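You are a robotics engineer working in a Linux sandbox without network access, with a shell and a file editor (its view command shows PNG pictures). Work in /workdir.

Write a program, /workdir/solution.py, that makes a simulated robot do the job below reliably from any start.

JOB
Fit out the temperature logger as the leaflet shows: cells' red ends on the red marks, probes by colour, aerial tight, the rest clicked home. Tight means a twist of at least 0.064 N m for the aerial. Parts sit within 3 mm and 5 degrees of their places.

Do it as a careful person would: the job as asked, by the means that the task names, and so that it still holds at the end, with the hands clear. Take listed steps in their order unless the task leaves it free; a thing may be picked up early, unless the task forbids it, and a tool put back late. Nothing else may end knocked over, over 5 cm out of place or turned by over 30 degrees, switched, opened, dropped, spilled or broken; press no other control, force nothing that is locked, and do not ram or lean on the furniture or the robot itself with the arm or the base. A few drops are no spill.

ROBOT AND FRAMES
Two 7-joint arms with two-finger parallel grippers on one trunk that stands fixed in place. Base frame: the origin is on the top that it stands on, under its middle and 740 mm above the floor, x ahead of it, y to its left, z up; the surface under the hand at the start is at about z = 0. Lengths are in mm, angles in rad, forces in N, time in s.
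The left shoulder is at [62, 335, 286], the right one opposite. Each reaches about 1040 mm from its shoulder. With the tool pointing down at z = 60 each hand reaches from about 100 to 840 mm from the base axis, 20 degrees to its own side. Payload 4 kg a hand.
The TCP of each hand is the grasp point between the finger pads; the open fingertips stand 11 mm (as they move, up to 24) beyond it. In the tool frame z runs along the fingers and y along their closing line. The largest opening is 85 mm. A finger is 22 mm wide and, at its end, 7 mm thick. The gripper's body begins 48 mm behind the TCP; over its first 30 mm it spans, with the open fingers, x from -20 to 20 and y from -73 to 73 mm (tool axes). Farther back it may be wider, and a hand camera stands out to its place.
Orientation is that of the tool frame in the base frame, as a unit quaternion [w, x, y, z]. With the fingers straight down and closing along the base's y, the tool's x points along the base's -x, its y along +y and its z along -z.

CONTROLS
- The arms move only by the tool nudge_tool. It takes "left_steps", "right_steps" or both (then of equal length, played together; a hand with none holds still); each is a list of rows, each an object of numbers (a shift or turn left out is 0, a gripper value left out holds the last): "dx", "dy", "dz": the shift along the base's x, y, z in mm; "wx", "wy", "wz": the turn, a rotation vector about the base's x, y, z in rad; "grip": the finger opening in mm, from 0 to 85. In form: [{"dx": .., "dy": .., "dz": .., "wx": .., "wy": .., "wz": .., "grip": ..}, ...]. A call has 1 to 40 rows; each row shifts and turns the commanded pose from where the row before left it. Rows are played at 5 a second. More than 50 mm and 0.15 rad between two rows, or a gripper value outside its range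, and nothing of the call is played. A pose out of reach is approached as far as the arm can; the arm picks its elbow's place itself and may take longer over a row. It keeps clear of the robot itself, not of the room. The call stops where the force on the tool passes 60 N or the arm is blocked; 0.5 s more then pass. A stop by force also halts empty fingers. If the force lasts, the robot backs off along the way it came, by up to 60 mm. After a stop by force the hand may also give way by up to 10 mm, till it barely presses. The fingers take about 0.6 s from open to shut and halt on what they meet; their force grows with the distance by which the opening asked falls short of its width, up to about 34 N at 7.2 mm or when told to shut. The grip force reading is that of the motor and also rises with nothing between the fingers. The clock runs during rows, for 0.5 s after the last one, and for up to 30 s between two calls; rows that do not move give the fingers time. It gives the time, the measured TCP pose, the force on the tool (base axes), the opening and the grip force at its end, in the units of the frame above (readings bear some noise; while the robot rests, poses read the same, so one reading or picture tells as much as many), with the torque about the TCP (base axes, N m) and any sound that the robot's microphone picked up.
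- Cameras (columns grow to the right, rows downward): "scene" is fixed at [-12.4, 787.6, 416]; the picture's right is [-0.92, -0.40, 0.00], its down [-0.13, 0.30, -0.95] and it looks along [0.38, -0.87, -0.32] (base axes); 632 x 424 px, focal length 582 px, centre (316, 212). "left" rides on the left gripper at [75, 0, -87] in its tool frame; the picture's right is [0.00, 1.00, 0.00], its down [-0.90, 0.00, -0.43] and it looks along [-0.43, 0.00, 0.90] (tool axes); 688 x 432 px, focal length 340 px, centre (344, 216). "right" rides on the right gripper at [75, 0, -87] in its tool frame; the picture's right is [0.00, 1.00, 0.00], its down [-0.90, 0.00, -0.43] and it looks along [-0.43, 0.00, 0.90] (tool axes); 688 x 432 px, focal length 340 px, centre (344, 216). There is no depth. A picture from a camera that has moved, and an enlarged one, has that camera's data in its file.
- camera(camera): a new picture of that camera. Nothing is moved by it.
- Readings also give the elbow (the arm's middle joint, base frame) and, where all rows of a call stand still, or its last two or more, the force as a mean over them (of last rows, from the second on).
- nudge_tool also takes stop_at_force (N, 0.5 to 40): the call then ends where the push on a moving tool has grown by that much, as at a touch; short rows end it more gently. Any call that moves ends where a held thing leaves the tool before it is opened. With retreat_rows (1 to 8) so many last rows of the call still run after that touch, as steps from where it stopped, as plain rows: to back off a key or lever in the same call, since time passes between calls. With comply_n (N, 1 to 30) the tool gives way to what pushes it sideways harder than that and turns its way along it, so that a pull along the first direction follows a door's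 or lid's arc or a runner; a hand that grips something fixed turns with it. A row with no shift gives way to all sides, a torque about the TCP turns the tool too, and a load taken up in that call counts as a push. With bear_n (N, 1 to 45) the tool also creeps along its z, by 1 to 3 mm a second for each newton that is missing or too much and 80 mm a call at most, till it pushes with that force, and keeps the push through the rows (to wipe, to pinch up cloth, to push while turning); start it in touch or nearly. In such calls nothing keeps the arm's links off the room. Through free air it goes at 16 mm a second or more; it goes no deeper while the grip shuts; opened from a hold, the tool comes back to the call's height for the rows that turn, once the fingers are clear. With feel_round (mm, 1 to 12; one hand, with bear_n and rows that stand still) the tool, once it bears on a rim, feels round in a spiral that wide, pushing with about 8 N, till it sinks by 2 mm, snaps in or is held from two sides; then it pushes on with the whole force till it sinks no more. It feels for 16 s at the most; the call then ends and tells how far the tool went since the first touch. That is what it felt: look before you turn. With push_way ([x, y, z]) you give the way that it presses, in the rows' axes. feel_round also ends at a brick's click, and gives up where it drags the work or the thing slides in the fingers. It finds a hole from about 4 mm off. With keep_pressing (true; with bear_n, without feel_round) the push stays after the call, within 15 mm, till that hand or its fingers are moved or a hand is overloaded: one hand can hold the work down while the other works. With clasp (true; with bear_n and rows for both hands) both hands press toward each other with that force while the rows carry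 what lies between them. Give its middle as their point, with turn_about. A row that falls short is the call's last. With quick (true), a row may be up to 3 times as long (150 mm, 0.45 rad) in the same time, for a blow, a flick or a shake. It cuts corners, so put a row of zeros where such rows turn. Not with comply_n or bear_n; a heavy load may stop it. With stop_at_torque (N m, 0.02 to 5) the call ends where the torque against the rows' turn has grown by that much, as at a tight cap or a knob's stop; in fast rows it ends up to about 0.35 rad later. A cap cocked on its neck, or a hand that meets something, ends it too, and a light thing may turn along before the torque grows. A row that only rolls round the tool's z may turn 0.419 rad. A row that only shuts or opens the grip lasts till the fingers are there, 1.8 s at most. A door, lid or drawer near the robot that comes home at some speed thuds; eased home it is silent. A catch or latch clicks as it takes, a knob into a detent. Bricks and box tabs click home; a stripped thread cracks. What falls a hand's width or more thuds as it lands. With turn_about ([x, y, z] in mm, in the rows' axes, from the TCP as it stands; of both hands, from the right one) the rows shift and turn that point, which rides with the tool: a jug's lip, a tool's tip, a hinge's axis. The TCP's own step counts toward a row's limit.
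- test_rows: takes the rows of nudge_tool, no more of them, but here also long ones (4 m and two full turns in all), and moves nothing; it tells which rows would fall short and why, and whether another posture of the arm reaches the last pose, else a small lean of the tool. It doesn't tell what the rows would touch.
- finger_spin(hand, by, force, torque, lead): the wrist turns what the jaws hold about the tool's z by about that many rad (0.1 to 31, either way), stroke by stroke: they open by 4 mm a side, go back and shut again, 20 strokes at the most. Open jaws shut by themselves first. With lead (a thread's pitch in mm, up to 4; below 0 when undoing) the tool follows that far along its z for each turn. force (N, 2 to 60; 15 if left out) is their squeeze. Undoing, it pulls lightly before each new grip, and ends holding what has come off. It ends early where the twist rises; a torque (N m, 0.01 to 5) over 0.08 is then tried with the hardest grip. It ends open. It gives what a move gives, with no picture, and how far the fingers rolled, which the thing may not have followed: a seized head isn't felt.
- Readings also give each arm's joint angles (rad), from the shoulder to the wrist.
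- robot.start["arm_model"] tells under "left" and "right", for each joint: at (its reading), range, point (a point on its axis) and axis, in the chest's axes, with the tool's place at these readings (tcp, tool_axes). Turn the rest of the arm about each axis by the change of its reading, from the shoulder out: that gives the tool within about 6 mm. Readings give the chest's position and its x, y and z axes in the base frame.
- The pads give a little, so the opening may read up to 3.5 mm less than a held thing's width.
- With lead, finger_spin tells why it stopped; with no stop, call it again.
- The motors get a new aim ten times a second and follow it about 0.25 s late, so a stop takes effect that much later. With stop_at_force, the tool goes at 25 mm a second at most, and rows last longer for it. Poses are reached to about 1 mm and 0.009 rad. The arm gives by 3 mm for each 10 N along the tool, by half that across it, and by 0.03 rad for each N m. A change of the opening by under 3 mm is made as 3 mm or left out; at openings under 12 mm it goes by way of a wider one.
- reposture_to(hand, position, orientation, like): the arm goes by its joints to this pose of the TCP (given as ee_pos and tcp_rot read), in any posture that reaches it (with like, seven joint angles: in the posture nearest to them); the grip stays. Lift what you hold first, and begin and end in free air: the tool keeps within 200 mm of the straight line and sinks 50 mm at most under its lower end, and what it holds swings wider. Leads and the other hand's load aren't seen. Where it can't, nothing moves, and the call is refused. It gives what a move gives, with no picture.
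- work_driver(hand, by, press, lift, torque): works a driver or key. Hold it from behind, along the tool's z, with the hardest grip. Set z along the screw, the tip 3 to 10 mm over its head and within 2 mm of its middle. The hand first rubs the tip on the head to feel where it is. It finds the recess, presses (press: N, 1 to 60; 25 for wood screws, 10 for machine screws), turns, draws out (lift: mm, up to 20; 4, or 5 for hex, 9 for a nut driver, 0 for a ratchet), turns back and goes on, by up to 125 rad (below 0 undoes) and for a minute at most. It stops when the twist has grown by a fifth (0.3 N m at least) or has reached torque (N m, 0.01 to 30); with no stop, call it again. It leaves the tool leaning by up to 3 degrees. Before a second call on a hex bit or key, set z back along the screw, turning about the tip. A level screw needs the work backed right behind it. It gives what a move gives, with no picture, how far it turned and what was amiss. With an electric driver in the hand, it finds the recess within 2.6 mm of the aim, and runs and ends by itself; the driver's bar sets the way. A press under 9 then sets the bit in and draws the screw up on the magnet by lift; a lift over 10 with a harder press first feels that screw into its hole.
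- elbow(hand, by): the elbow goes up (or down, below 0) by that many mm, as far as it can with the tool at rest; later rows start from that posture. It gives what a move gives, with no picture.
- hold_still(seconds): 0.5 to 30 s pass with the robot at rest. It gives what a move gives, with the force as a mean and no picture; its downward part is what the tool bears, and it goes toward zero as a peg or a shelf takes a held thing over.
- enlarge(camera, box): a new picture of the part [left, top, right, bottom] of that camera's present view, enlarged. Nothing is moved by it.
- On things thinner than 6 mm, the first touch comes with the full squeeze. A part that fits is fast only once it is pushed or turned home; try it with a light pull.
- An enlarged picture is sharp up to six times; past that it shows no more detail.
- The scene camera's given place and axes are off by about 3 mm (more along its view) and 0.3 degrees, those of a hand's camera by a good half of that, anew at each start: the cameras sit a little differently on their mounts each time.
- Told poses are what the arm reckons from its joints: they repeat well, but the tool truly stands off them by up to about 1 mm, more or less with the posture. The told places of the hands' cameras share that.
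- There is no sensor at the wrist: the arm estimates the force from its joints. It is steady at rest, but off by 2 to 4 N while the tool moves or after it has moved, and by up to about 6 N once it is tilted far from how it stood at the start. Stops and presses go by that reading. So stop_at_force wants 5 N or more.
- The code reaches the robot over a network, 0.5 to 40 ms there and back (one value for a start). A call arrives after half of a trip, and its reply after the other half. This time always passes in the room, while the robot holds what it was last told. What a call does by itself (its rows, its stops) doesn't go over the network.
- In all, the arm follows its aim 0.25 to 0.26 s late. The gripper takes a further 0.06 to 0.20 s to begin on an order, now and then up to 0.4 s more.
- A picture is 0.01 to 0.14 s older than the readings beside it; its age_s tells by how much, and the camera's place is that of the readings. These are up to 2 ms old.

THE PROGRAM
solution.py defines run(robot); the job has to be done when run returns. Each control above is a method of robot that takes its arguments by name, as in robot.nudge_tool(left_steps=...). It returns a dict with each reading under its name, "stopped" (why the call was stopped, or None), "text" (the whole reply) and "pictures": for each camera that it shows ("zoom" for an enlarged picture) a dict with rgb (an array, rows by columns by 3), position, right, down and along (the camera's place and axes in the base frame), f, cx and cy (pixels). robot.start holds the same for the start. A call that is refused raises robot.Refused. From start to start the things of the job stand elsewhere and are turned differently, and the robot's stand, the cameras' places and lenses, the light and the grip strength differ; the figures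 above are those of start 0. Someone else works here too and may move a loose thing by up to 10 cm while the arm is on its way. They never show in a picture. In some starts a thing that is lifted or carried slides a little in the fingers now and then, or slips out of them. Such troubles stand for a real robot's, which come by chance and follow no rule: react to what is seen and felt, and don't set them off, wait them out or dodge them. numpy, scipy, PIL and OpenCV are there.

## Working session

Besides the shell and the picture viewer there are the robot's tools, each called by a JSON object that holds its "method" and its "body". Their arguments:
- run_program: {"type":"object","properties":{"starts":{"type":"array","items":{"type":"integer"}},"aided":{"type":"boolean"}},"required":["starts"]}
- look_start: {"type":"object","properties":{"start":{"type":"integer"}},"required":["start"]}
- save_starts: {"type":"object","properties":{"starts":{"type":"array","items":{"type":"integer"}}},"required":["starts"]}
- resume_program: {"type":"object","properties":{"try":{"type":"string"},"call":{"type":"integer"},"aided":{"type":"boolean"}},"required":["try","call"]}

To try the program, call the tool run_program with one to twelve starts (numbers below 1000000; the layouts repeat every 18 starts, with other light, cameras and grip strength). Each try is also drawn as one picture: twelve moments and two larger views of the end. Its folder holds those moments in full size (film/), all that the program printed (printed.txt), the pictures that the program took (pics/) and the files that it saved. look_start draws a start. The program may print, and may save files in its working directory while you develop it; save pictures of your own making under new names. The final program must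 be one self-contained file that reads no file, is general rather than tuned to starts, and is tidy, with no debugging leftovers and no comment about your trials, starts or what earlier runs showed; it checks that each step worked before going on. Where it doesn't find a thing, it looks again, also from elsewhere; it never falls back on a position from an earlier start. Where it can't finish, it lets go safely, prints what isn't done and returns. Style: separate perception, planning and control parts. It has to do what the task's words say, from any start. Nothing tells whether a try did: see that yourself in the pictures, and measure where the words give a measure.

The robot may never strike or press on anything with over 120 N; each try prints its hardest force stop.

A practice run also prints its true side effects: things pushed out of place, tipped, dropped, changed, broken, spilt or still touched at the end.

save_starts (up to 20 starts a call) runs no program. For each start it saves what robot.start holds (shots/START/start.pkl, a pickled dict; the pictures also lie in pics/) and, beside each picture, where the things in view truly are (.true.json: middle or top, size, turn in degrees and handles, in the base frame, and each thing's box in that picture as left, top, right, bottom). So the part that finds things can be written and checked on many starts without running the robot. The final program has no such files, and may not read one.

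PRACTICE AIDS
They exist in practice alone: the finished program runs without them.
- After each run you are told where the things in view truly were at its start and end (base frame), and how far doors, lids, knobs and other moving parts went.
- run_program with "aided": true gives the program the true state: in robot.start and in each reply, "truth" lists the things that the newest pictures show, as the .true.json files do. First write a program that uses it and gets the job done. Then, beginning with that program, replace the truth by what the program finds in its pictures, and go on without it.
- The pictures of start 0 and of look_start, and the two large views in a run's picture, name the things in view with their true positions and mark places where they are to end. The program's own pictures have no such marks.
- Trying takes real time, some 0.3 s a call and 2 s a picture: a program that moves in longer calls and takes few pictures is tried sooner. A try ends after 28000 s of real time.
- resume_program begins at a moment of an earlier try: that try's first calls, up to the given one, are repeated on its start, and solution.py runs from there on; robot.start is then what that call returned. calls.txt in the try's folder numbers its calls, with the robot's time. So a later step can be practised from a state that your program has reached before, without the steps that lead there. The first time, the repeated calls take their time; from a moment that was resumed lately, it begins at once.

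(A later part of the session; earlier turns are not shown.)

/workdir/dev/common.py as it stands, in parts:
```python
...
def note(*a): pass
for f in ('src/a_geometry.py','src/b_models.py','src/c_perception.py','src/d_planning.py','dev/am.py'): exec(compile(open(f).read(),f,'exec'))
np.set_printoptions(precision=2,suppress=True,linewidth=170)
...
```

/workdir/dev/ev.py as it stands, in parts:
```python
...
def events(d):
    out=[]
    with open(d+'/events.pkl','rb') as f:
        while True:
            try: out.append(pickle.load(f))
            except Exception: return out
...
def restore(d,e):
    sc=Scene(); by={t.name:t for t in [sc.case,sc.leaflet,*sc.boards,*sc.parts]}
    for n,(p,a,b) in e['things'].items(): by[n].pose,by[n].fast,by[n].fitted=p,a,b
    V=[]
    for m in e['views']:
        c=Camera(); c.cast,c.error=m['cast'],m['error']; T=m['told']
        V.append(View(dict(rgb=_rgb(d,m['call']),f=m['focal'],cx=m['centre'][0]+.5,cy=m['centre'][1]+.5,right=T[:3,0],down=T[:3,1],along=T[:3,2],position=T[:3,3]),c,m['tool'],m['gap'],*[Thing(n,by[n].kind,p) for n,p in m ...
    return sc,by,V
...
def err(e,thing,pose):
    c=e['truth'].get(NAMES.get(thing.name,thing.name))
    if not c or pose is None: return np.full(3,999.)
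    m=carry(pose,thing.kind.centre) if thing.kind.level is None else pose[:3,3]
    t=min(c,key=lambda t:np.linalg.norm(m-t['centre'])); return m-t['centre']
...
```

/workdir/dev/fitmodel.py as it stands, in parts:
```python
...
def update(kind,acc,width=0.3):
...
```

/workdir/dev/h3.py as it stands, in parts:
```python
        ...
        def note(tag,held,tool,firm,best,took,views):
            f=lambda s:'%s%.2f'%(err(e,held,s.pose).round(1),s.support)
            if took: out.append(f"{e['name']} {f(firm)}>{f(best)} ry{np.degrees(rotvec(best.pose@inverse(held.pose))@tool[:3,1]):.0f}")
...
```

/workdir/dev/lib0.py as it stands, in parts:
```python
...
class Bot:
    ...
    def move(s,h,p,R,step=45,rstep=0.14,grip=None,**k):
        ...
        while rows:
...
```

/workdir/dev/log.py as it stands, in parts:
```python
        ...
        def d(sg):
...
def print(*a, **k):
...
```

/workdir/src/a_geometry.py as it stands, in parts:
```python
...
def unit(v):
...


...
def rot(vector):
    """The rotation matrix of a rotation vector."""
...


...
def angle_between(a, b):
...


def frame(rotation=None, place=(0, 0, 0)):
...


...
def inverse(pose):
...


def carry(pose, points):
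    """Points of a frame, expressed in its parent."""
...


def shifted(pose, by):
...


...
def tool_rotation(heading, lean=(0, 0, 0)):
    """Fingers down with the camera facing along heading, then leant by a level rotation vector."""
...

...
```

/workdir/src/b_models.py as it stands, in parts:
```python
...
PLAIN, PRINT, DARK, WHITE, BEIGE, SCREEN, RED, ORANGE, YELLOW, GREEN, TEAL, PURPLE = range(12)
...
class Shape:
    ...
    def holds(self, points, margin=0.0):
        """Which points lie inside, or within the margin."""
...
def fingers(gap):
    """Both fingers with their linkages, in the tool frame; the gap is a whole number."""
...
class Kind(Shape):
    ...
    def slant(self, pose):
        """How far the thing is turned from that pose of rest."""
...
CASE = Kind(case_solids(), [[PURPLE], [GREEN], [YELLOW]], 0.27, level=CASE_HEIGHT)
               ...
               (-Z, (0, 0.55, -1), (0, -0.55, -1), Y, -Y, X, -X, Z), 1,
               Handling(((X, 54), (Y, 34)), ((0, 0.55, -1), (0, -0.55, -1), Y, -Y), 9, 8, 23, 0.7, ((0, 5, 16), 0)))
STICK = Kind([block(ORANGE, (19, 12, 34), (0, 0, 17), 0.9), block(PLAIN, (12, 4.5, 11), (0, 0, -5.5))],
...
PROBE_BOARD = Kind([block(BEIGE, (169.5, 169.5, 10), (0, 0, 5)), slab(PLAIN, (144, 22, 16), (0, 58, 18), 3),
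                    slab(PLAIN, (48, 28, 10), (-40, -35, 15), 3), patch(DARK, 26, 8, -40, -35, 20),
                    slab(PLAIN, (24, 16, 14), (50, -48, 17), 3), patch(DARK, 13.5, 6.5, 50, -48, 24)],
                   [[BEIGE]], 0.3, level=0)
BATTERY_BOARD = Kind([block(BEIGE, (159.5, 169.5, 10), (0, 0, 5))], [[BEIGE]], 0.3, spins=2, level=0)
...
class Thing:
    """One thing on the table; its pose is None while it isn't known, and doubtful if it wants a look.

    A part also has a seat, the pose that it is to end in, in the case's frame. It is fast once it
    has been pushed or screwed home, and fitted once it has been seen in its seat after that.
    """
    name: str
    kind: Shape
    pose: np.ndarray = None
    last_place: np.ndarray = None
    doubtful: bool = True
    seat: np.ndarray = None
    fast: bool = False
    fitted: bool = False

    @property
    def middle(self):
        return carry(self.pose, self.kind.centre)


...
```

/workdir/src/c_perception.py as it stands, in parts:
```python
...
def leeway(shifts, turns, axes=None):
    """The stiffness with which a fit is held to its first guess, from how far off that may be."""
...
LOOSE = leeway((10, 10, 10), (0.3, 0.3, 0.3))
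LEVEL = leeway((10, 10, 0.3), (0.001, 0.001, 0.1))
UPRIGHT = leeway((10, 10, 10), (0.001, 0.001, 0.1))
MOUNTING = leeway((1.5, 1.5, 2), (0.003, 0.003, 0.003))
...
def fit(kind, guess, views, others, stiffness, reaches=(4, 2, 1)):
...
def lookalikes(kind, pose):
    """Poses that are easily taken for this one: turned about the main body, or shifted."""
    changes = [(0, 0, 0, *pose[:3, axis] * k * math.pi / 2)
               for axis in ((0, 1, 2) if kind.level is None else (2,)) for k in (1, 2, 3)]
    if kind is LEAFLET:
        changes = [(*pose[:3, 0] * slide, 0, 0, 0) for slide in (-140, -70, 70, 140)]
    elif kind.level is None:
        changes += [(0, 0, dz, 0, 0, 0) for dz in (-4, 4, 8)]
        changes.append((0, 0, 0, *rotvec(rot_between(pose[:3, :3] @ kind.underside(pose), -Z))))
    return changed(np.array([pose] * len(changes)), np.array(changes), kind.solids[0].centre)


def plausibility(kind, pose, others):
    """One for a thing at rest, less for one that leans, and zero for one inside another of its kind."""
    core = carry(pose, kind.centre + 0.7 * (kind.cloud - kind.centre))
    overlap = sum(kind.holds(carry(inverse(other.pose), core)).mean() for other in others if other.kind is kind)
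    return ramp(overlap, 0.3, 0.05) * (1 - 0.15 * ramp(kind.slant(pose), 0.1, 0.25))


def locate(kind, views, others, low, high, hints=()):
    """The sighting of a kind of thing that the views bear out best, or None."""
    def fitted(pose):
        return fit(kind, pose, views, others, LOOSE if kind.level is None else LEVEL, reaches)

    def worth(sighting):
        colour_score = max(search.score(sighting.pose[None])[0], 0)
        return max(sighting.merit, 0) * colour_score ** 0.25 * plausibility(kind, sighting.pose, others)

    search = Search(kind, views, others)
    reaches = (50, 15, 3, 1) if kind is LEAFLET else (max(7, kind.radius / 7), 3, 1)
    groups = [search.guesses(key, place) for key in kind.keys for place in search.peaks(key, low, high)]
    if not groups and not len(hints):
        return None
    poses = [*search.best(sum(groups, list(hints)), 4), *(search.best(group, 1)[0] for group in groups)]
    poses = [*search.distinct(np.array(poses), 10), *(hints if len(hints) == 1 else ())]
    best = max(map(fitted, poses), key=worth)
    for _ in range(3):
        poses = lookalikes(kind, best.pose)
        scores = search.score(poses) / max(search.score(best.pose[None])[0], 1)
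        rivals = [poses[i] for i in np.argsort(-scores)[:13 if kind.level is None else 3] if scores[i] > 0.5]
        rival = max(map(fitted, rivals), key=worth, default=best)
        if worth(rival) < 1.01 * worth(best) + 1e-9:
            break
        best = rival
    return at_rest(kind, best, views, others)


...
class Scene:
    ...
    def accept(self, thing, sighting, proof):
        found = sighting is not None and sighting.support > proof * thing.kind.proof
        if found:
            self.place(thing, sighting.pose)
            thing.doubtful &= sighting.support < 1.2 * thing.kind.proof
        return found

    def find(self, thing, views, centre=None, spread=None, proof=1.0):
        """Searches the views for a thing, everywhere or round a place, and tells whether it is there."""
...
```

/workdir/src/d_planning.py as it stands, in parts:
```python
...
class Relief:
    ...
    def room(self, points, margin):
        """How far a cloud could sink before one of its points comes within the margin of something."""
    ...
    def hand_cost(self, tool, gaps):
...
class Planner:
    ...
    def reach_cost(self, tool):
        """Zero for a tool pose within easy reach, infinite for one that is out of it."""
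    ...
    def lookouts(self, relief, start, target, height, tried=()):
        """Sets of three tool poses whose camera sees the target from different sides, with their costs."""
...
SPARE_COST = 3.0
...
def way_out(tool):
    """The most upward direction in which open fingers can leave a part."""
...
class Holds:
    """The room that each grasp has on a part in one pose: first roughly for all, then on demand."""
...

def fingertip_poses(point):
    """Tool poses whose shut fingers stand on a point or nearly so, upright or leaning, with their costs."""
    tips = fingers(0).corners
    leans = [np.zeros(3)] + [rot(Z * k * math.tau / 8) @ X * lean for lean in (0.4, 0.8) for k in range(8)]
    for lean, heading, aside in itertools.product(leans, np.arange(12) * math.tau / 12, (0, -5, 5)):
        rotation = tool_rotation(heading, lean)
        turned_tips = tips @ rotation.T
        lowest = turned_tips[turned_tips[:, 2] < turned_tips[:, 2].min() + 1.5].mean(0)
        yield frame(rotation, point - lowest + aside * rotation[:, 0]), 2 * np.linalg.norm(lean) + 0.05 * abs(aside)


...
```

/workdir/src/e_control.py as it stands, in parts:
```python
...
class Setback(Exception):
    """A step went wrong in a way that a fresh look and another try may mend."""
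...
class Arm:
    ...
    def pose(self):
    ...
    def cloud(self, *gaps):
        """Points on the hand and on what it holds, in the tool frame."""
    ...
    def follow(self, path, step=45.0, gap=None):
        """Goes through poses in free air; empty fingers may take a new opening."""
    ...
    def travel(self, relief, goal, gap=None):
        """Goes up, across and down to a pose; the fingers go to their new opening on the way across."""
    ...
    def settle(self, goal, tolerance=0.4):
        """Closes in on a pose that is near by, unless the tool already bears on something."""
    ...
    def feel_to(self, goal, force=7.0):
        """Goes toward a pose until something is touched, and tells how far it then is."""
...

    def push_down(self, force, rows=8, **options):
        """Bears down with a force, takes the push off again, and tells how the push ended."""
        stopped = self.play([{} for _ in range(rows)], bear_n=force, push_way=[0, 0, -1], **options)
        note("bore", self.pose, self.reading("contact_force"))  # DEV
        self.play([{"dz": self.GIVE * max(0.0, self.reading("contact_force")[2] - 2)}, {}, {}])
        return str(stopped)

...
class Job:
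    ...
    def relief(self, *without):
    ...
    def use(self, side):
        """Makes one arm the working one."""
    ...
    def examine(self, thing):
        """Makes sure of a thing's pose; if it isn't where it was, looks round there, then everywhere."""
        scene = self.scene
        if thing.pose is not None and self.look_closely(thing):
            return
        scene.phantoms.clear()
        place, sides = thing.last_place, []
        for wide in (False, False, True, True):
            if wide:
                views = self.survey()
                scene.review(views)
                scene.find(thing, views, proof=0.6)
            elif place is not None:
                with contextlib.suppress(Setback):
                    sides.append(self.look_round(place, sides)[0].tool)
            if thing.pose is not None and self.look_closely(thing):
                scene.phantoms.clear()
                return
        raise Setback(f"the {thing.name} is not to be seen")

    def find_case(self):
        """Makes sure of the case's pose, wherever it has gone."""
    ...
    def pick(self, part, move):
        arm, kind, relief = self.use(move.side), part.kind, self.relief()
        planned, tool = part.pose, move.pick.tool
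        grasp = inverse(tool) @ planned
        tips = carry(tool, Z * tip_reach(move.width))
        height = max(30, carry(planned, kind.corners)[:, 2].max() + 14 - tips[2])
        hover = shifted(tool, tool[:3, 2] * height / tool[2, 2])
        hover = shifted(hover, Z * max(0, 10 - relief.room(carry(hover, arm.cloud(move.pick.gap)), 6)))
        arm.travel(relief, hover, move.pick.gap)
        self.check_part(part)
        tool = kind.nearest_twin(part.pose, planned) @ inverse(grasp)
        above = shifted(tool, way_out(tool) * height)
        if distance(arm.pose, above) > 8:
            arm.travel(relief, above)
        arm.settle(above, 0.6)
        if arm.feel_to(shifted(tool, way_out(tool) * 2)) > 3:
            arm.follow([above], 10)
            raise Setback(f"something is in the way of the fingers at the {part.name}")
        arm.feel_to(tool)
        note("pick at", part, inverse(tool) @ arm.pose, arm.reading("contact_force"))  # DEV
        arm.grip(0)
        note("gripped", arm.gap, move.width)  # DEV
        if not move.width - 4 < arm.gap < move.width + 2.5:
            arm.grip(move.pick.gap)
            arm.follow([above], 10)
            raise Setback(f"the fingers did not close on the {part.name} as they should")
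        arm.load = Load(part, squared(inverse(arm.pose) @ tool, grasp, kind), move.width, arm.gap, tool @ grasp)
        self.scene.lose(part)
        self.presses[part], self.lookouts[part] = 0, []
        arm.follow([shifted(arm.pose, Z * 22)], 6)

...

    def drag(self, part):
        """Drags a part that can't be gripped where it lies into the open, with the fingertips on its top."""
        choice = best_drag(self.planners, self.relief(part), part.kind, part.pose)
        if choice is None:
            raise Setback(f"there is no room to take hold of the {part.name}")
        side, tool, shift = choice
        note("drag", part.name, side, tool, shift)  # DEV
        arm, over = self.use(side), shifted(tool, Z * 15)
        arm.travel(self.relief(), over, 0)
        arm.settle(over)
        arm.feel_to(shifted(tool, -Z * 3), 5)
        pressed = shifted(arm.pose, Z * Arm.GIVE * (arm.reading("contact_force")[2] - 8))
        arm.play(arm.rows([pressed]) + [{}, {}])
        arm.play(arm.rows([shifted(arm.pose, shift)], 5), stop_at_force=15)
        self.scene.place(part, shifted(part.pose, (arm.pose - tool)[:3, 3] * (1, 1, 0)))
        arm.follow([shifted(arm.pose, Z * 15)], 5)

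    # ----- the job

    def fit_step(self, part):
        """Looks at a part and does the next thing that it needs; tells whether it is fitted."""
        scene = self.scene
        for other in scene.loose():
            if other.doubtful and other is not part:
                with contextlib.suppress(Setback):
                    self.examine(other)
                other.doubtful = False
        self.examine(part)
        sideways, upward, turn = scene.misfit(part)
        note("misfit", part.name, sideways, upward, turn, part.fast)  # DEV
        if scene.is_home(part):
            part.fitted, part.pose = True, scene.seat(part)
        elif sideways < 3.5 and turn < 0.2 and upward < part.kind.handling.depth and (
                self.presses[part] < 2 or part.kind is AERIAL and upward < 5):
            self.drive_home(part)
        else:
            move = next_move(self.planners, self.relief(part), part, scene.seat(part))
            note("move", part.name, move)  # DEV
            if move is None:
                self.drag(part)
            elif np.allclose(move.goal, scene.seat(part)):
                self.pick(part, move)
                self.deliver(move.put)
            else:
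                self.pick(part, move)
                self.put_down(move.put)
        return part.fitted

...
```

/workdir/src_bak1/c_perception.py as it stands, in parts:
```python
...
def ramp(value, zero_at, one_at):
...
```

```bash
cd /workdir && python3 - <<'EOF'
def sub(f, a, b):
    s=open(f).read(); assert s.count(a)==1,(f,a,s.count(a)); open(f,'w').write(s.replace(a,b))
B,D,E='src/b_models.py','src/d_planning.py','src/e_control.py'
s=open(D).read()
a=s.index('def fingertip_poses')
s=s[:a]+'''def poses_behind(cloud, way):
    """Tool poses whose shut fingers stand just behind a part, upright or leaning, with their costs."""
    rear = cloud[cloud @ way < (cloud @ way).min() + 1.5].mean(0)
    across, bottom = np.cross(Z, way), cloud[:, 2].min()
    leans = [np.zeros(3)] + [rot(Z * k * math.tau / 8) @ way * lean for lean in (0.4, 0.8) for k in range(8)]
    for lean, quarter in itertools.product(leans, range(4)):
        rotation = tool_rotation(math.atan2(way[1], way[0]) + quarter * math.pi / 2, lean)
        points = fingers(0).cloud @ rotation.T
        heights = points[:, 2] - points[:, 2].min()
        front = (points[heights < np.ptp(cloud[:, 2]) + 3] @ way).max()
        middle = points[heights < 7].mean(0) @ across
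        for aside, rise in itertools.product((0, -4, 4, -7, 7), (2.5, 6)):
            place = rear + way * (-4 - front) + across * (aside - middle)
            place[2] = bottom + rise - points[:, 2].min()
            yield frame(rotation, place), 2 * np.linalg.norm(lean) + 0.05 * (abs(aside) + rise)


def best_shove(planners, relief, kind, pose):
    """The arm, tool pose and shift that shove a part to where it can be gripped, or None."""
    core = carry(pose, kind.centre + 0.6 * (kind.cloud - kind.centre)) + Z * 2
    lying = abs(pose[2, 2]) < 0.7
    along = unit(pose[:3, 2 if lying else 0] * (1, 1, 0))
    count = 2 if kind.is_round and lying else 8
    for length, k in itertools.product(range(40, 161, 30), range(count)):
        way = rot(Z * k * math.tau / count) @ along
        steps = np.arange(0, length + 1, 10)[:, None] * way
        if (relief.room(core + steps[1:, None], 1).min() < 0
                or Holds(relief, kind, shifted(pose, steps[-1])).least > SPARE_COST):
            continue
        options = []
        for tool, cost in poses_behind(carry(pose, kind.cloud), way):
            if math.isfinite(relief.hand_cost(tool, (0,))):
                cost += max(relief.hand_cost(shifted(tool, step), (0,)) for step in steps)
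                options += [(cost + planner.reach_cost(tool) + planner.reach_cost(shifted(tool, steps[-1])),
                             planner.side, tool) for planner in planners if math.isfinite(cost)]
        cost, side, tool = min(options, key=cost_first, default=(math.inf, None, None))
        if math.isfinite(cost):
            return side, tool, steps[-1]
    return None
'''
open(D,'w').write(s)
s=open(E).read()
a=s.index('    def drag(self'); b=s.index('    # ----- the job')
s=s[:a]+'''    def shove(self, part):
        """Shoves a part that can't be gripped where it lies into the open."""
        choice = best_shove(self.planners, self.relief(part), part.kind, part.pose)
        if choice is None:
            raise Setback(f"there is no room to take hold of the {part.name}")
        side, tool, shift = choice
        note("shove", part.name, side, tool, shift)  # DEV
        arm, over = self.use(side), shifted(tool, Z * 25)
        arm.travel(self.relief(), over, 0)
        arm.settle(over)
        if arm.feel_to(tool) > 3:
            arm.give_up(tool, over, f"something is in the way of the fingers at the {part.name}")
        arm.feel_to(shifted(tool, shift))
        self.scene.place(part, shifted(part.pose, (arm.pose - tool)[:3, 3] * (1, 1, 0)))
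        arm.follow([shifted(arm.pose, -3 * unit(shift))], 3)

'''+s[b:]
s=s.replace('self.drag(part)','self.shove(part)')
open(E,'w').write(s)
sub(E,'''            arm.follow([above], 10)
            raise Setback(f"something is in the way of the fingers at the {part.name}")
''','''            arm.give_up(tool, above, f"something is in the way of the fingers at the {part.name}")
''')
sub(E,'''            arm.follow([above], 10)
            raise Setback(f"the fingers did not close on the {part.name} as they should")
''','''            arm.give_up(tool, above, f"the fingers did not close on the {part.name} as they should")
''')
sub(E,'''    def push_down(self''','''    def give_up(self, tool, retreat, reason):
        """Draws back from a tool pose that didn't serve, and shuns it from then on."""
        self.planner.shunned.append(tool)
        self.follow([retreat], 10)
        raise Setback(reason)

    def push_down(self''')
sub(E,'''        hover = shifted(hover, Z * max(0, 10 - relief.room(carry(hover, arm.cloud(move.pick.gap)), 6)))
        arm.travel(relief, hover, move.pick.gap)
''','''        rise = max(0, 10 - relief.room(carry(hover, arm.cloud(move.pick.gap)), 6))
        hover = shifted(hover, Z * rise) if rise < 40 else shifted(tool, way_out(tool) * height)
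        try:
            arm.travel(relief, hover, move.pick.gap)
        except Setback:
            arm.planner.shunned.append(tool)
            raise
''')
sub(B,'((0, 0.55, -1), (0, -0.55, -1), Y, -Y), 9, 8','((0, 0.55, -1), (0, -0.55, -1), Y, -Y, Z), 9, 8')
for f in ('dev/drop.py','dev/p4.py'):
    s=open(f).read().replace('best_drag','best_shove'); open(f,'w').write(s)
s=open('dev/sum.sh').read().replace("'drag'","'shove'").replace(":drag",":shove"); open('dev/sum.sh','w').write(s)
EOF
grep -E "^\[(58[7-9]|59[0-9]|6[0-9][0-9])" runs/024_start98/log.txt | grep "find aerial\|track aerial" | cut -c1-150;  grep -E "^\[(6[89][0-9]|[7-9][0-9][0-9])" runs/024_start98/log.txt | grep "find aerial\|track aerial" | cut -c1-150 | head -12
```

```text
[596 920s] find aerial [ 377.3 -110.    91.1] tilt90 0.42 False <3v> ERR[29.3 21.  74.1] #99
[605 932s] find aerial [ 350.4 -131.5   13.6] tilt99 0.57 True <3v> ERR[ 2.4 -0.5 -3.4] #104
[614 944s] find aerial [ 348.7 -131.1   18.1] tilt93 0.44 False <3v> ERR[ 0.7 -0.1  1.1] #105
[632 970s] find aerial [ 445.3 -208.    -0.2] tilt90 0.26 False <6v> ERR[ 97.3 -77.  -17.2] #112
[652 996s] find aerial [ 434.5 -141.1   10.3] tilt90 0.35 True <6v> ERR[ 86.5 -10.1  -6.7] #119
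[663 1010s] find aerial [ 430.8 -132.8   10.7] tilt86 0.39 False <3v> ERR[82.8 -1.8 -6.3] #120
[672 1021s] find aerial [ 352.6 -132.6   12.6] tilt90 0.52 True <3v> ERR[ 4.6 -1.6 -4.4] #126
[681 1035s] find aerial [ 353.4 -132.6   10.6] tilt90 0.51 False <3v> ERR[ 5.4 -1.6 -6.4] #127
[690 1048s] find aerial [ 430.4 -134.5   13.1] tilt90 0.52 True <3v> ERR[82.4 -3.5 -3.9] #133
[699 1060s] find aerial [ 430.8 -131.9   12.4] tilt90 0.41 False <3v> ERR[82.8 -0.9 -4.6] #134
[681 1035s] find aerial [ 353.4 -132.6   10.6] tilt90 0.51 False <3v> ERR[ 5.4 -1.6 -6.4] #127
[690 1048s] find aerial [ 430.4 -134.5   13.1] tilt90 0.52 True <3v> ERR[82.4 -3.5 -3.9] #133
[699 1060s] find aerial [ 430.8 -131.9   12.4] tilt90 0.41 False <3v> ERR[82.8 -0.9 -4.6] #134
[717 1081s] find aerial [ 442.5 -204.5    7.6] tilt90 0.27 False <6v> ERR[ 94.5 -73.5  -9.4] #141
[737 1107s] find aerial [ 431.6 -205.5   45.5] tilt22 0.19 False <6v> ERR[ 83.6 -74.5  28.5] #148
[751 1132s] find aerial [ 353.3 -130.7   15.2] tilt90 0.51 True <3v> ERR[ 5.3  0.3 -1.8] #154
[760 1144s] find aerial [ 348.2 -131.    17.8] tilt93 0.43 False <3v> ERR[ 0.2 -0.   0.8] #155
[769 1156s] find aerial [ 434.  -181.2   26.3] tilt90 0.36 False <3v> ERR[ 86.  -50.2   9.3] #160
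[787 1177s] find aerial [ 433.9 -119.    39.7] tilt23 0.29 False <6v> ERR[85.9 12.  22.7] #167
[807 1202s] find aerial [ 433.9 -145.3   17.2] tilt90 0.31 False <6v> ERR[ 85.9 -14.3   0.2] #174
[818 1218s] find aerial [ 352.1 -130.7   10.1] tilt90 0.53 True <3v> ERR[ 4.1  0.3 -6.9] #179
[828 1236s] find aerial [ 353.4 -132.5   10.8] tilt90 0.51 False <3v> ERR[ 5.4 -1.5 -6.2] #180
```

```bash
cd /workdir && python3 - <<'EOF'
import cv2,glob,numpy as np
ims=[cv2.imread(glob.glob(f'runs/024_start98/o{n}_*')[0]) for n in (104,105,127)]
cv2.imwrite('view/a.jpg',np.vstack([cv2.resize(i,None,fx=0.8,fy=0.8) for i in ims]))
EOF
```

```text
(no output)
```

View /workdir/view/a.jpg

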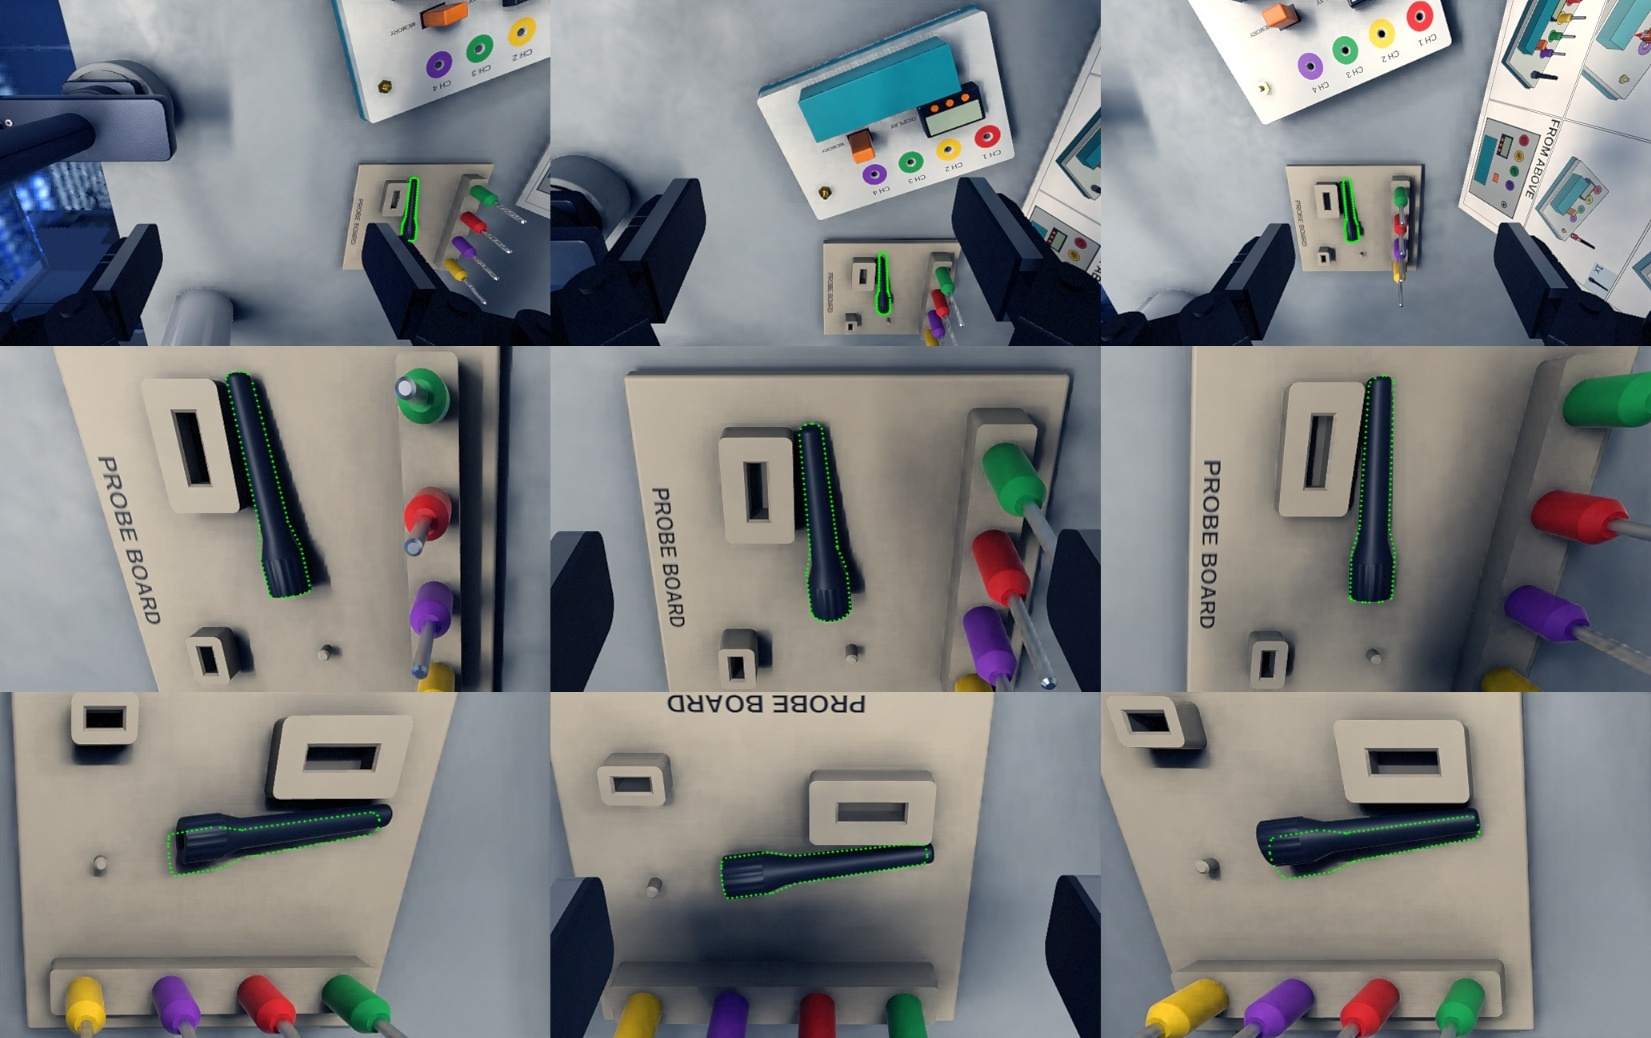

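```bash
cd /workdir && grep -E "^\[(19[2-9]|2[0-9][0-9]|3[0-3][0-9])[] ]" runs/024_start96/log.txt | grep -i "cover\|gripped" | cut -c1-190
```

```text
[192 321s] LIES cover [([405.0, 140.0, 52.0], 180)] [318.2, 71.1, 120.2] [319.9, -519.2, 378.6] 
[192] Setback: the cover slipped out of the fingers.
[201 329s] find cover [419.5 124.1  10.8] tilt3 0.65 True <3v> ERR[ 14.5 -15.9 -41.2] #44
[213 342s] find cover [425.3 128.9  22.2] tilt0 0.37 True <3v> ERR[ 20.3 -11.1 -29.8] #46
[213 342s] misfit cover 120.98 -29.47 0.12 False 
[213 342s] move cover None 
[213] Setback: there is no room to take hold of the cover.
[222 380s] find cover [404.9 139.4  52.8] tilt180 0.45 True <3v> ERR[-0.1 -0.6  0.8] #48
[222 380s] misfit cover 109.42 1.10 3.14 False 
[222 380s] move cover right w42 cost 1.99 (0.26,0.58) lean 34,56 gaps 54,54 to [ 240. -324.   64.] 
[228 422s] track cover [405.1 140.2  52.8] tilt180 0.47 True <1v> ERR[0.1 0.2 0.8] #49
[234 430s] pick at cover [ 0.2 -0.1  0.3]r[ 0.2 -0.2 -0.2] [-0.5, -1.2, 1.0] 
[235 432s] gripped 41.50 42 
[252 460s] find cover [ 240.1 -340.8   64.2] tilt90 0.51 True <3v> ERR[ 0.1 -0.8  0.2] #50
[252 460s] misfit cover 420.26 12.49 1.60 False 
[252 460s] move cover right w42 cost 1.60 (0.58,0.26) lean 56,34 gaps 54,54 to [200.   0.   0.] 
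[255 479s] track cover [ 239.6 -340.6   64.2] tilt90 0.11 False <1v> ERR[-0.4 -0.6  0.2] #51
[255] Setback: the cover is no longer where it was.
[264 489s] find cover [ 239.5 -340.9   63.5] tilt90 0.44 True <3v> ERR[-0.5 -0.9 -0.5] #52
[264 489s] misfit cover 420.46 11.83 1.59 False 
[264 489s] move cover right w42 cost 1.60 (0.58,0.26) lean 56,34 gaps 54,54 to [200.   0.   0.] 
[268 509s] track cover [ 239.  -338.7   63.5] tilt90 0.18 False <1v> ERR[-1.   1.3 -0.5] #53
[274 522s] pick at cover [ 0.5  0.2 -0. ]r[-0.2 -0.  -0.2] [2.6, 1.3, 0.1] 
[275 523s] gripped 41.50 42 
[294 552s] find cover [198.5  -0.7  15.8] tilt0 0.53 True <3v> ERR[-0.5 -0.7 -0.2] #54
[294 552s] misfit cover 140.46 -35.82 0.48 False 
[294 552s] move cover left w42 cost 0.60 (0.00,0.15) lean 0,0 gaps 54,54 to [318.7  72.   35.7] 
[301 572s] track cover [198.5  -0.7  15.8] tilt0 0.02 False <1v> ERR[ 30.5 -68.7  -0.2] #55
[301] Setback: the cover is no longer where it was.
[311 581s] find cover [167.6  66.6  15.4] tilt0 0.71 True <3v> ERR[-0.4 -1.4 -0.6] #56
[311 581s] misfit cover 151.13 -36.25 0.48 False 
[311 581s] move cover left w42 cost 0.60 (0.00,0.15) lean 0,0 gaps 54,54 to [318.7  72.   35.7] 
[314 586s] track cover [168.9  65.8  15.4] tilt0 0.74 True <1v> ERR[ 0.9 -2.2 -0.6] #58
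[317 592s] pick at cover [ 0.8 -0.9 -0.2]r[ 0.2 -0.3 -0.1] [0.0, -0.8, 0.3] 
[318 594s] gripped 41.50 42 
[326 609s] in hand cover firm [ 0.4 -0.8  0.3] ry-0.0 0.73 ERR[ 0.1 -1.3 -0.7] slid [-2.6 -0.9  1. ] ry-0.0 0.72 ERR[ 0.9 -4.2 -1.4]  #59
```

```bash
cd /workdir && python3 - <<'EOF'
def sub(f, a, b):
    s=open(f).read(); assert s.count(a)==1,(f,a,s.count(a)); open(f,'w').write(s.replace(a,b))
B,C,D,E='src/b_models.py','src/c_perception.py','src/d_planning.py','src/e_control.py'
sub(C,'''    """One for a thing at rest, less for one that leans, and zero for one inside another of its kind."""
    core = carry(pose, kind.centre + 0.7 * (kind.cloud - kind.centre))
    overlap = sum(kind.holds(carry(inverse(other.pose), core)).mean() for other in others if other.kind is kind)
    return ramp(overlap, 0.3, 0.05) * (1 - 0.15 * ramp(kind.slant(pose), 0.1, 0.25))
''','''    """One for a thing at rest, less for one that leans or is sunk into a top, zero for one in its like."""
    core = carry(pose, kind.centre + 0.7 * (kind.cloud - kind.centre))
    overlap, sunk = 0.0, core[:, 2] < 0
    for other in others:
        if other.kind is kind:
            overlap += kind.holds(carry(inverse(other.pose), core)).mean()
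        elif other.kind in (CASE, PROBE_BOARD, BATTERY_BOARD):
            sunk |= other.kind.holds(carry(inverse(other.pose), core))
    sinking = ramp(sunk.mean(), 0.15, 0.4) if kind.level is None else 0
    return ramp(overlap, 0.3, 0.05) * (1 - 0.15 * ramp(kind.slant(pose), 0.1, 0.25)) * (1 - 0.7 * sinking)
''')
sub(C,'''sighting.support > proof * thing.kind.proof
''','''sighting.support > proof * thing.strictness * thing.kind.proof
''')
sub(B,'''    A part also has a seat''','''    Its strictness scales the proof that a sighting of it needs; it is eased when searches fail.
    A part also has a seat''')
sub(B,'''    doubtful: bool = True
''','''    doubtful: bool = True
    strictness: float = 1.0
''')
sub(E,'''        raise Setback(f"the {thing.name} is not to be seen")

    def find_case''','''        thing.last_place, thing.strictness = place, max(0.65, 0.78 * thing.strictness)
        raise Setback(f"the {thing.name} is not to be seen")

    def find_case''')
sub(E,'''        self.presses[part], self.lookouts[part] = 0, []
''','''        self.presses[part], self.lookouts[part], part.strictness = 0, [], 1.0
''')
EOF
cat dev/par.sh dev/f2.py dev/f4.py
```

```text
#!/bin/bash
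export OMP_NUM_THREADS=1 OPENBLAS_NUM_THREADS=1
python3 "$@" $(seq 18 26) > /tmp/o1 2>&1 & python3 "$@" $(seq 27 35) > /tmp/o2 2>&1; wait; cat /tmp/o1 /tmp/o2
exec(open('/workdir/dev/ev.py').read())
# replays the finds of a run in order, with the scene as the replay has it
pat=os.environ.get('PAT','01[45]'); only=os.environ.get('ONLY')
for d in dirs(pat):
    out=[]
    for e in events(d):
        if e['what']!='find' or (only and not re.search(only,e['name'])): continue
        sc,by,V=restore(d,e); th=by[e['name']]
        for t in sc.parts:
            if t.pose is not None and np.abs(err(e,t,t.pose)).max()>15: t.pose=None
        res={}
        def note(tag,thing,pose,support,found,views): res.update(pose=pose,support=support)
        t0=time.time(); sc.find(th,V,*e['k']['a'],**e['k']['kw']); E=err(e,th,res['pose'])
        bad=np.abs(E[:2]).max()>6
        out.append(f"{'**' if bad else ''}{e['name'][:7]}/{len(V)} {res['support'] or 0:.2f}"+(f" {E.round()}#{e['n']}" if bad else '')+f" {time.time()-t0:.0f}s")
    print(d.split('start')[1],'; '.join(out),flush=True)
exec(open('/workdir/dev/ev.py').read())
d='/workdir/runs/'+sys.argv[1]; n=int(sys.argv[2])
e=[e for e in events(d) if e['n']==n][0]
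sc,by,V=restore(d,e); th=by[e['name']]
_fit=fit
def fit(kind,guess,views,others,stiff,reaches=(4,2,1)):
    s=_fit(kind,guess,views,others,stiff,reaches)
    t=lambda p: round(math.degrees(angle_between(Z,p[:3,2])))
    print('tilt',t(guess),'->',t(s.pose),err(e,th,s.pose).round(1),'%.2f %.0f merit %.0f'%(s.support,s.length,s.merit))
    return s
sc.find(th,V,*e['k']['a'],**e['k']['kw'])
print('hint'); fit(th.kind,e['things'][e['name']][0],V,sc.known(th),LOOSE,(9,3,1)); fit(th.kind,e['things'][e['name']][0],V,sc.known(th),LOOSE)
```

```bash
cd /workdir && sed -i 's/bad=np.abs(E\[:2\]).max()>6/bad=np.abs(E[:2]).max()>6 or th.kind.level is None and abs(E[2])>4.5/' dev/f2.py && python3 - <<'EOF'
s=open('/workdir/dev/f2.py').read()
s=s.replace('''        out.append(f"{'**' if bad else ''}{e['name'][:7]}/{len(V)} {res['support'] or 0:.2f}"+(f" {E.round()}#{e['n']}" if bad else '')+f" {time.time()-t0:.0f}s")''','''        ok=(res['support'] or 0)>th.kind.proof*(list(e['k']['a'][2:])+[e['k']['kw'].get('proof',1)])[0]; N+=1
        if bad and ok or not bad and not ok: out.append(f"{'WRONG ' if bad else 'weak '}{e['name'][:7]}/{len(V)} {res['support'] or 0:.2f} {E.round().astype(int).tolist()}#{e['n']}")''').replace("    out=[]\n","    out=[]; N=0\n").replace("print(d.split('start')[1],","print(d.split('start')[1],N,")
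open('/workdir/dev/f2.py','w').write(s)
EOF
time PAT='02[34]' timeout 570 dev/par.sh dev/f2.py | cut -c1-900
```

```text
real	9m30.010s
user	6m55.708s
sys	0m2.005s
```

```bash
cd /workdir && pgrep -f f2.py; cat /tmp/o1 /tmp/o2 | cut -c1-900
```

```text
90 43 WRONG first c/6 0.52 [0, 0, -8]#5; weak second /3 0.33 [4, 5, 1]#24; WRONG first c/3 0.39 [5, -6, -16]#33; weak memory /3 0.23 [0, -1, 0]#90; weak memory /3 0.19 [-1, 1, -1]#95
91 33 WRONG cover/3 0.31 [15, -18, 34]#51
92 39 WRONG case/6 0.43 [1, -6, 8]#1; weak display/2 0.39 [-1, -1, 0]#37
93 41 WRONG second /6 0.44 [-1, -4, -7]#6; WRONG aerial/3 0.47 [11, 4, 17]#98
94 41 WRONG display/3 0.35 [121, -79, 58]#20; WRONG display/3 0.33 [101, 490, 9]#26
99 56 WRONG first c/6 0.51 [0, -2, -5]#5; WRONG display/4 0.50 [4, -1, 5]#49
100 34 WRONG cover/3 0.46 [2, -44, -4]#41
101 40 WRONG first c/6 0.47 [0, -1, -6]#5; WRONG memory /3 0.52 [1, 2, -6]#60
```

```bash
cd /workdir && cat > dev/f6.py <<'EOF'
exec(open('/workdir/dev/ev.py').read())
d='/workdir/runs/'+sys.argv[1]; EV=events(d)
for n in map(int,sys.argv[2:]):
    e=[e for e in EV if e['n']==n][0]
    sc,by,V=restore(d,e); th=by[e['name']]; res={}
    def note(tag,thing,pose,support,found,views): res.update(pose=pose,support=support)
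    sc.find(th,V,*e['k']['a'],**e['k']['kw']); print(n,e['name'],err(e,th,res['pose']).round(1),res['support'],res['pose'] is not None and round(math.degrees(angle_between(Z,res['pose'][:3,2]))))
EOF
python3 dev/f6.py 024_start96 44 46 & python3 dev/f6.py 024_start98 99 104 126 127 154 179 180; wait
```

```text
44 cover [-5.4 12.9  0.1] 0.524948809123276 0
46 cover [ 13.7  -3.7 -19.6] 0.332493851864487 85
99 aerial [29.3 21.  74.1] 0.42496145333996405 90
104 aerial [  3.8 -14.8  -0.2] 0.3903926231727672 76
126 aerial [ 4.6 -0.3 -3.6] 0.4971360379749905 90
127 aerial [ 5.  -3.  -4.8] 0.38940542459703115 90
154 aerial [ 5.3  0.3 -1.8] 0.5145968350121595 90
179 aerial [ 0.5 -0.2  1.2] 0.5109902724347959 94
180 aerial [ 5.2 -1.3 -5.6] 0.4980320525706739 90
```

```bash
cd /workdir && python3 - <<'EOF'
def sub(f, a, b):
    s=open(f).read(); assert s.count(a)==1,(f,a,s.count(a)); open(f,'w').write(s.replace(a,b))
B,C,D,E='src/b_models.py','src/c_perception.py','src/d_planning.py','src/e_control.py'
s=open(C).read(); a=s.index('def plausibility'); b=s.index('def locate')
s=s[:a]+'''def plausibility(kind, pose, others):
    """One for a thing at rest, less for one that leans, and zero for one inside another of its kind."""
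    core = carry(pose, kind.centre + 0.7 * (kind.cloud - kind.centre))
    overlap = sum(kind.holds(carry(inverse(other.pose), core)).mean() for other in others if other.kind is kind)
    return ramp(overlap, 0.3, 0.05) * (1 - 0.15 * ramp(kind.slant(pose), 0.1, 0.25))


def sinking(kind, pose, others):
    """How deep a part, without its plug, would be sunk into the table, a board or the case."""
    points = carry(pose, np.concatenate([solid.corners for solid in kind.solids if solid.colour != PLAIN]))
    floors = np.zeros(len(points))
    for other in others:
        if other.kind in (CASE, PROBE_BOARD, BATTERY_BOARD):
            top = other.kind.solids[0]
            inset = np.ptp(top.corners, axis=0) / 2 - np.abs(carry(inverse(other.pose), points) - top.centre)
            floors[inset[:, :2].min(1) > 4] = carry(other.pose, top.corners)[:, 2].max()
    return (floors - points[:, 2]).max()


def fit_part(kind, guess, views, others, reaches):
    """Fits a loose part; one that comes out sunk into a top, as along its shadow, is tried on that top."""
    sighting = fit(kind, guess, views, others, LOOSE, reaches)
    depth = sinking(kind, sighting.pose, others)
    if depth < 2.5:
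        return sighting
    sighting.support *= max(0.4, 1.05 - 0.05 * depth)
    up = np.mean([view.pose[:3, 3] for view in views], axis=0) - sighting.pose[:3, 3]
    raised = fit(kind, shifted(sighting.pose, up * depth / up[2]), views, others, RESTING, reaches)
    return max(sighting, raised, key=lambda option: option.support)


'''+s[b:]
open(C,'w').write(s)
sub(C,'''        return fit(kind, pose, views, others, LOOSE if kind.level is None else LEVEL, reaches)
''','''        if kind.level is None:
            return fit_part(kind, pose, views, others, reaches)
        return fit(kind, pose, views, others, LEVEL, reaches)
''')
sub(C,'''UPRIGHT = leeway''','''RESTING = leeway((10, 10, 0.1), (0.01, 0.01, 0.3))
UPRIGHT = leeway''')
EOF
export OMP_NUM_THREADS=1 OPENBLAS_NUM_THREADS=1; (python3 dev/f6.py 024_start96 44 46; python3 dev/f6.py 023_start90 5 33;  python3 dev/f6.py 024_start100 41 ) & python3 dev/f6.py 024_start98 99 104 105 126 127 154 179 180; wait
```

```text
44 cover [ 0.6 -0.9  0.5] 0.7497179028088411 0
46 cover [ 0.1 -0.9  1. ] 0.4743166007743179 180
5 first cell [-0.2 -0.2 -8.2] 0.5236801801380565 90
33 first cell [  5.4  -5.6 -16. ] 0.15593499597509475 34
41 cover [  1.7 -43.8  20.4] 0.2856248359002969 90
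99 aerial [29.3 21.  74.1] 0.42496145333996405 90
104 aerial [-0.9  0.2  2.6] 0.548915461922146 90
105 aerial [ 0.7 -0.1  1.3] 0.44120245864740226 93
126 aerial [ 4.6 -0.3 -3.6] 0.4974199725986798 90
127 aerial [ 0.2 -0.   1. ] 0.47729227963949705 94
154 aerial [ 5.3  0.3 -1.8] 0.5145968350121595 90
179 aerial [ 0.5 -0.3  1.2] 0.5126980028595236 94
180 aerial [0.3 0.2 0.8] 0.48447727873198887 94
```

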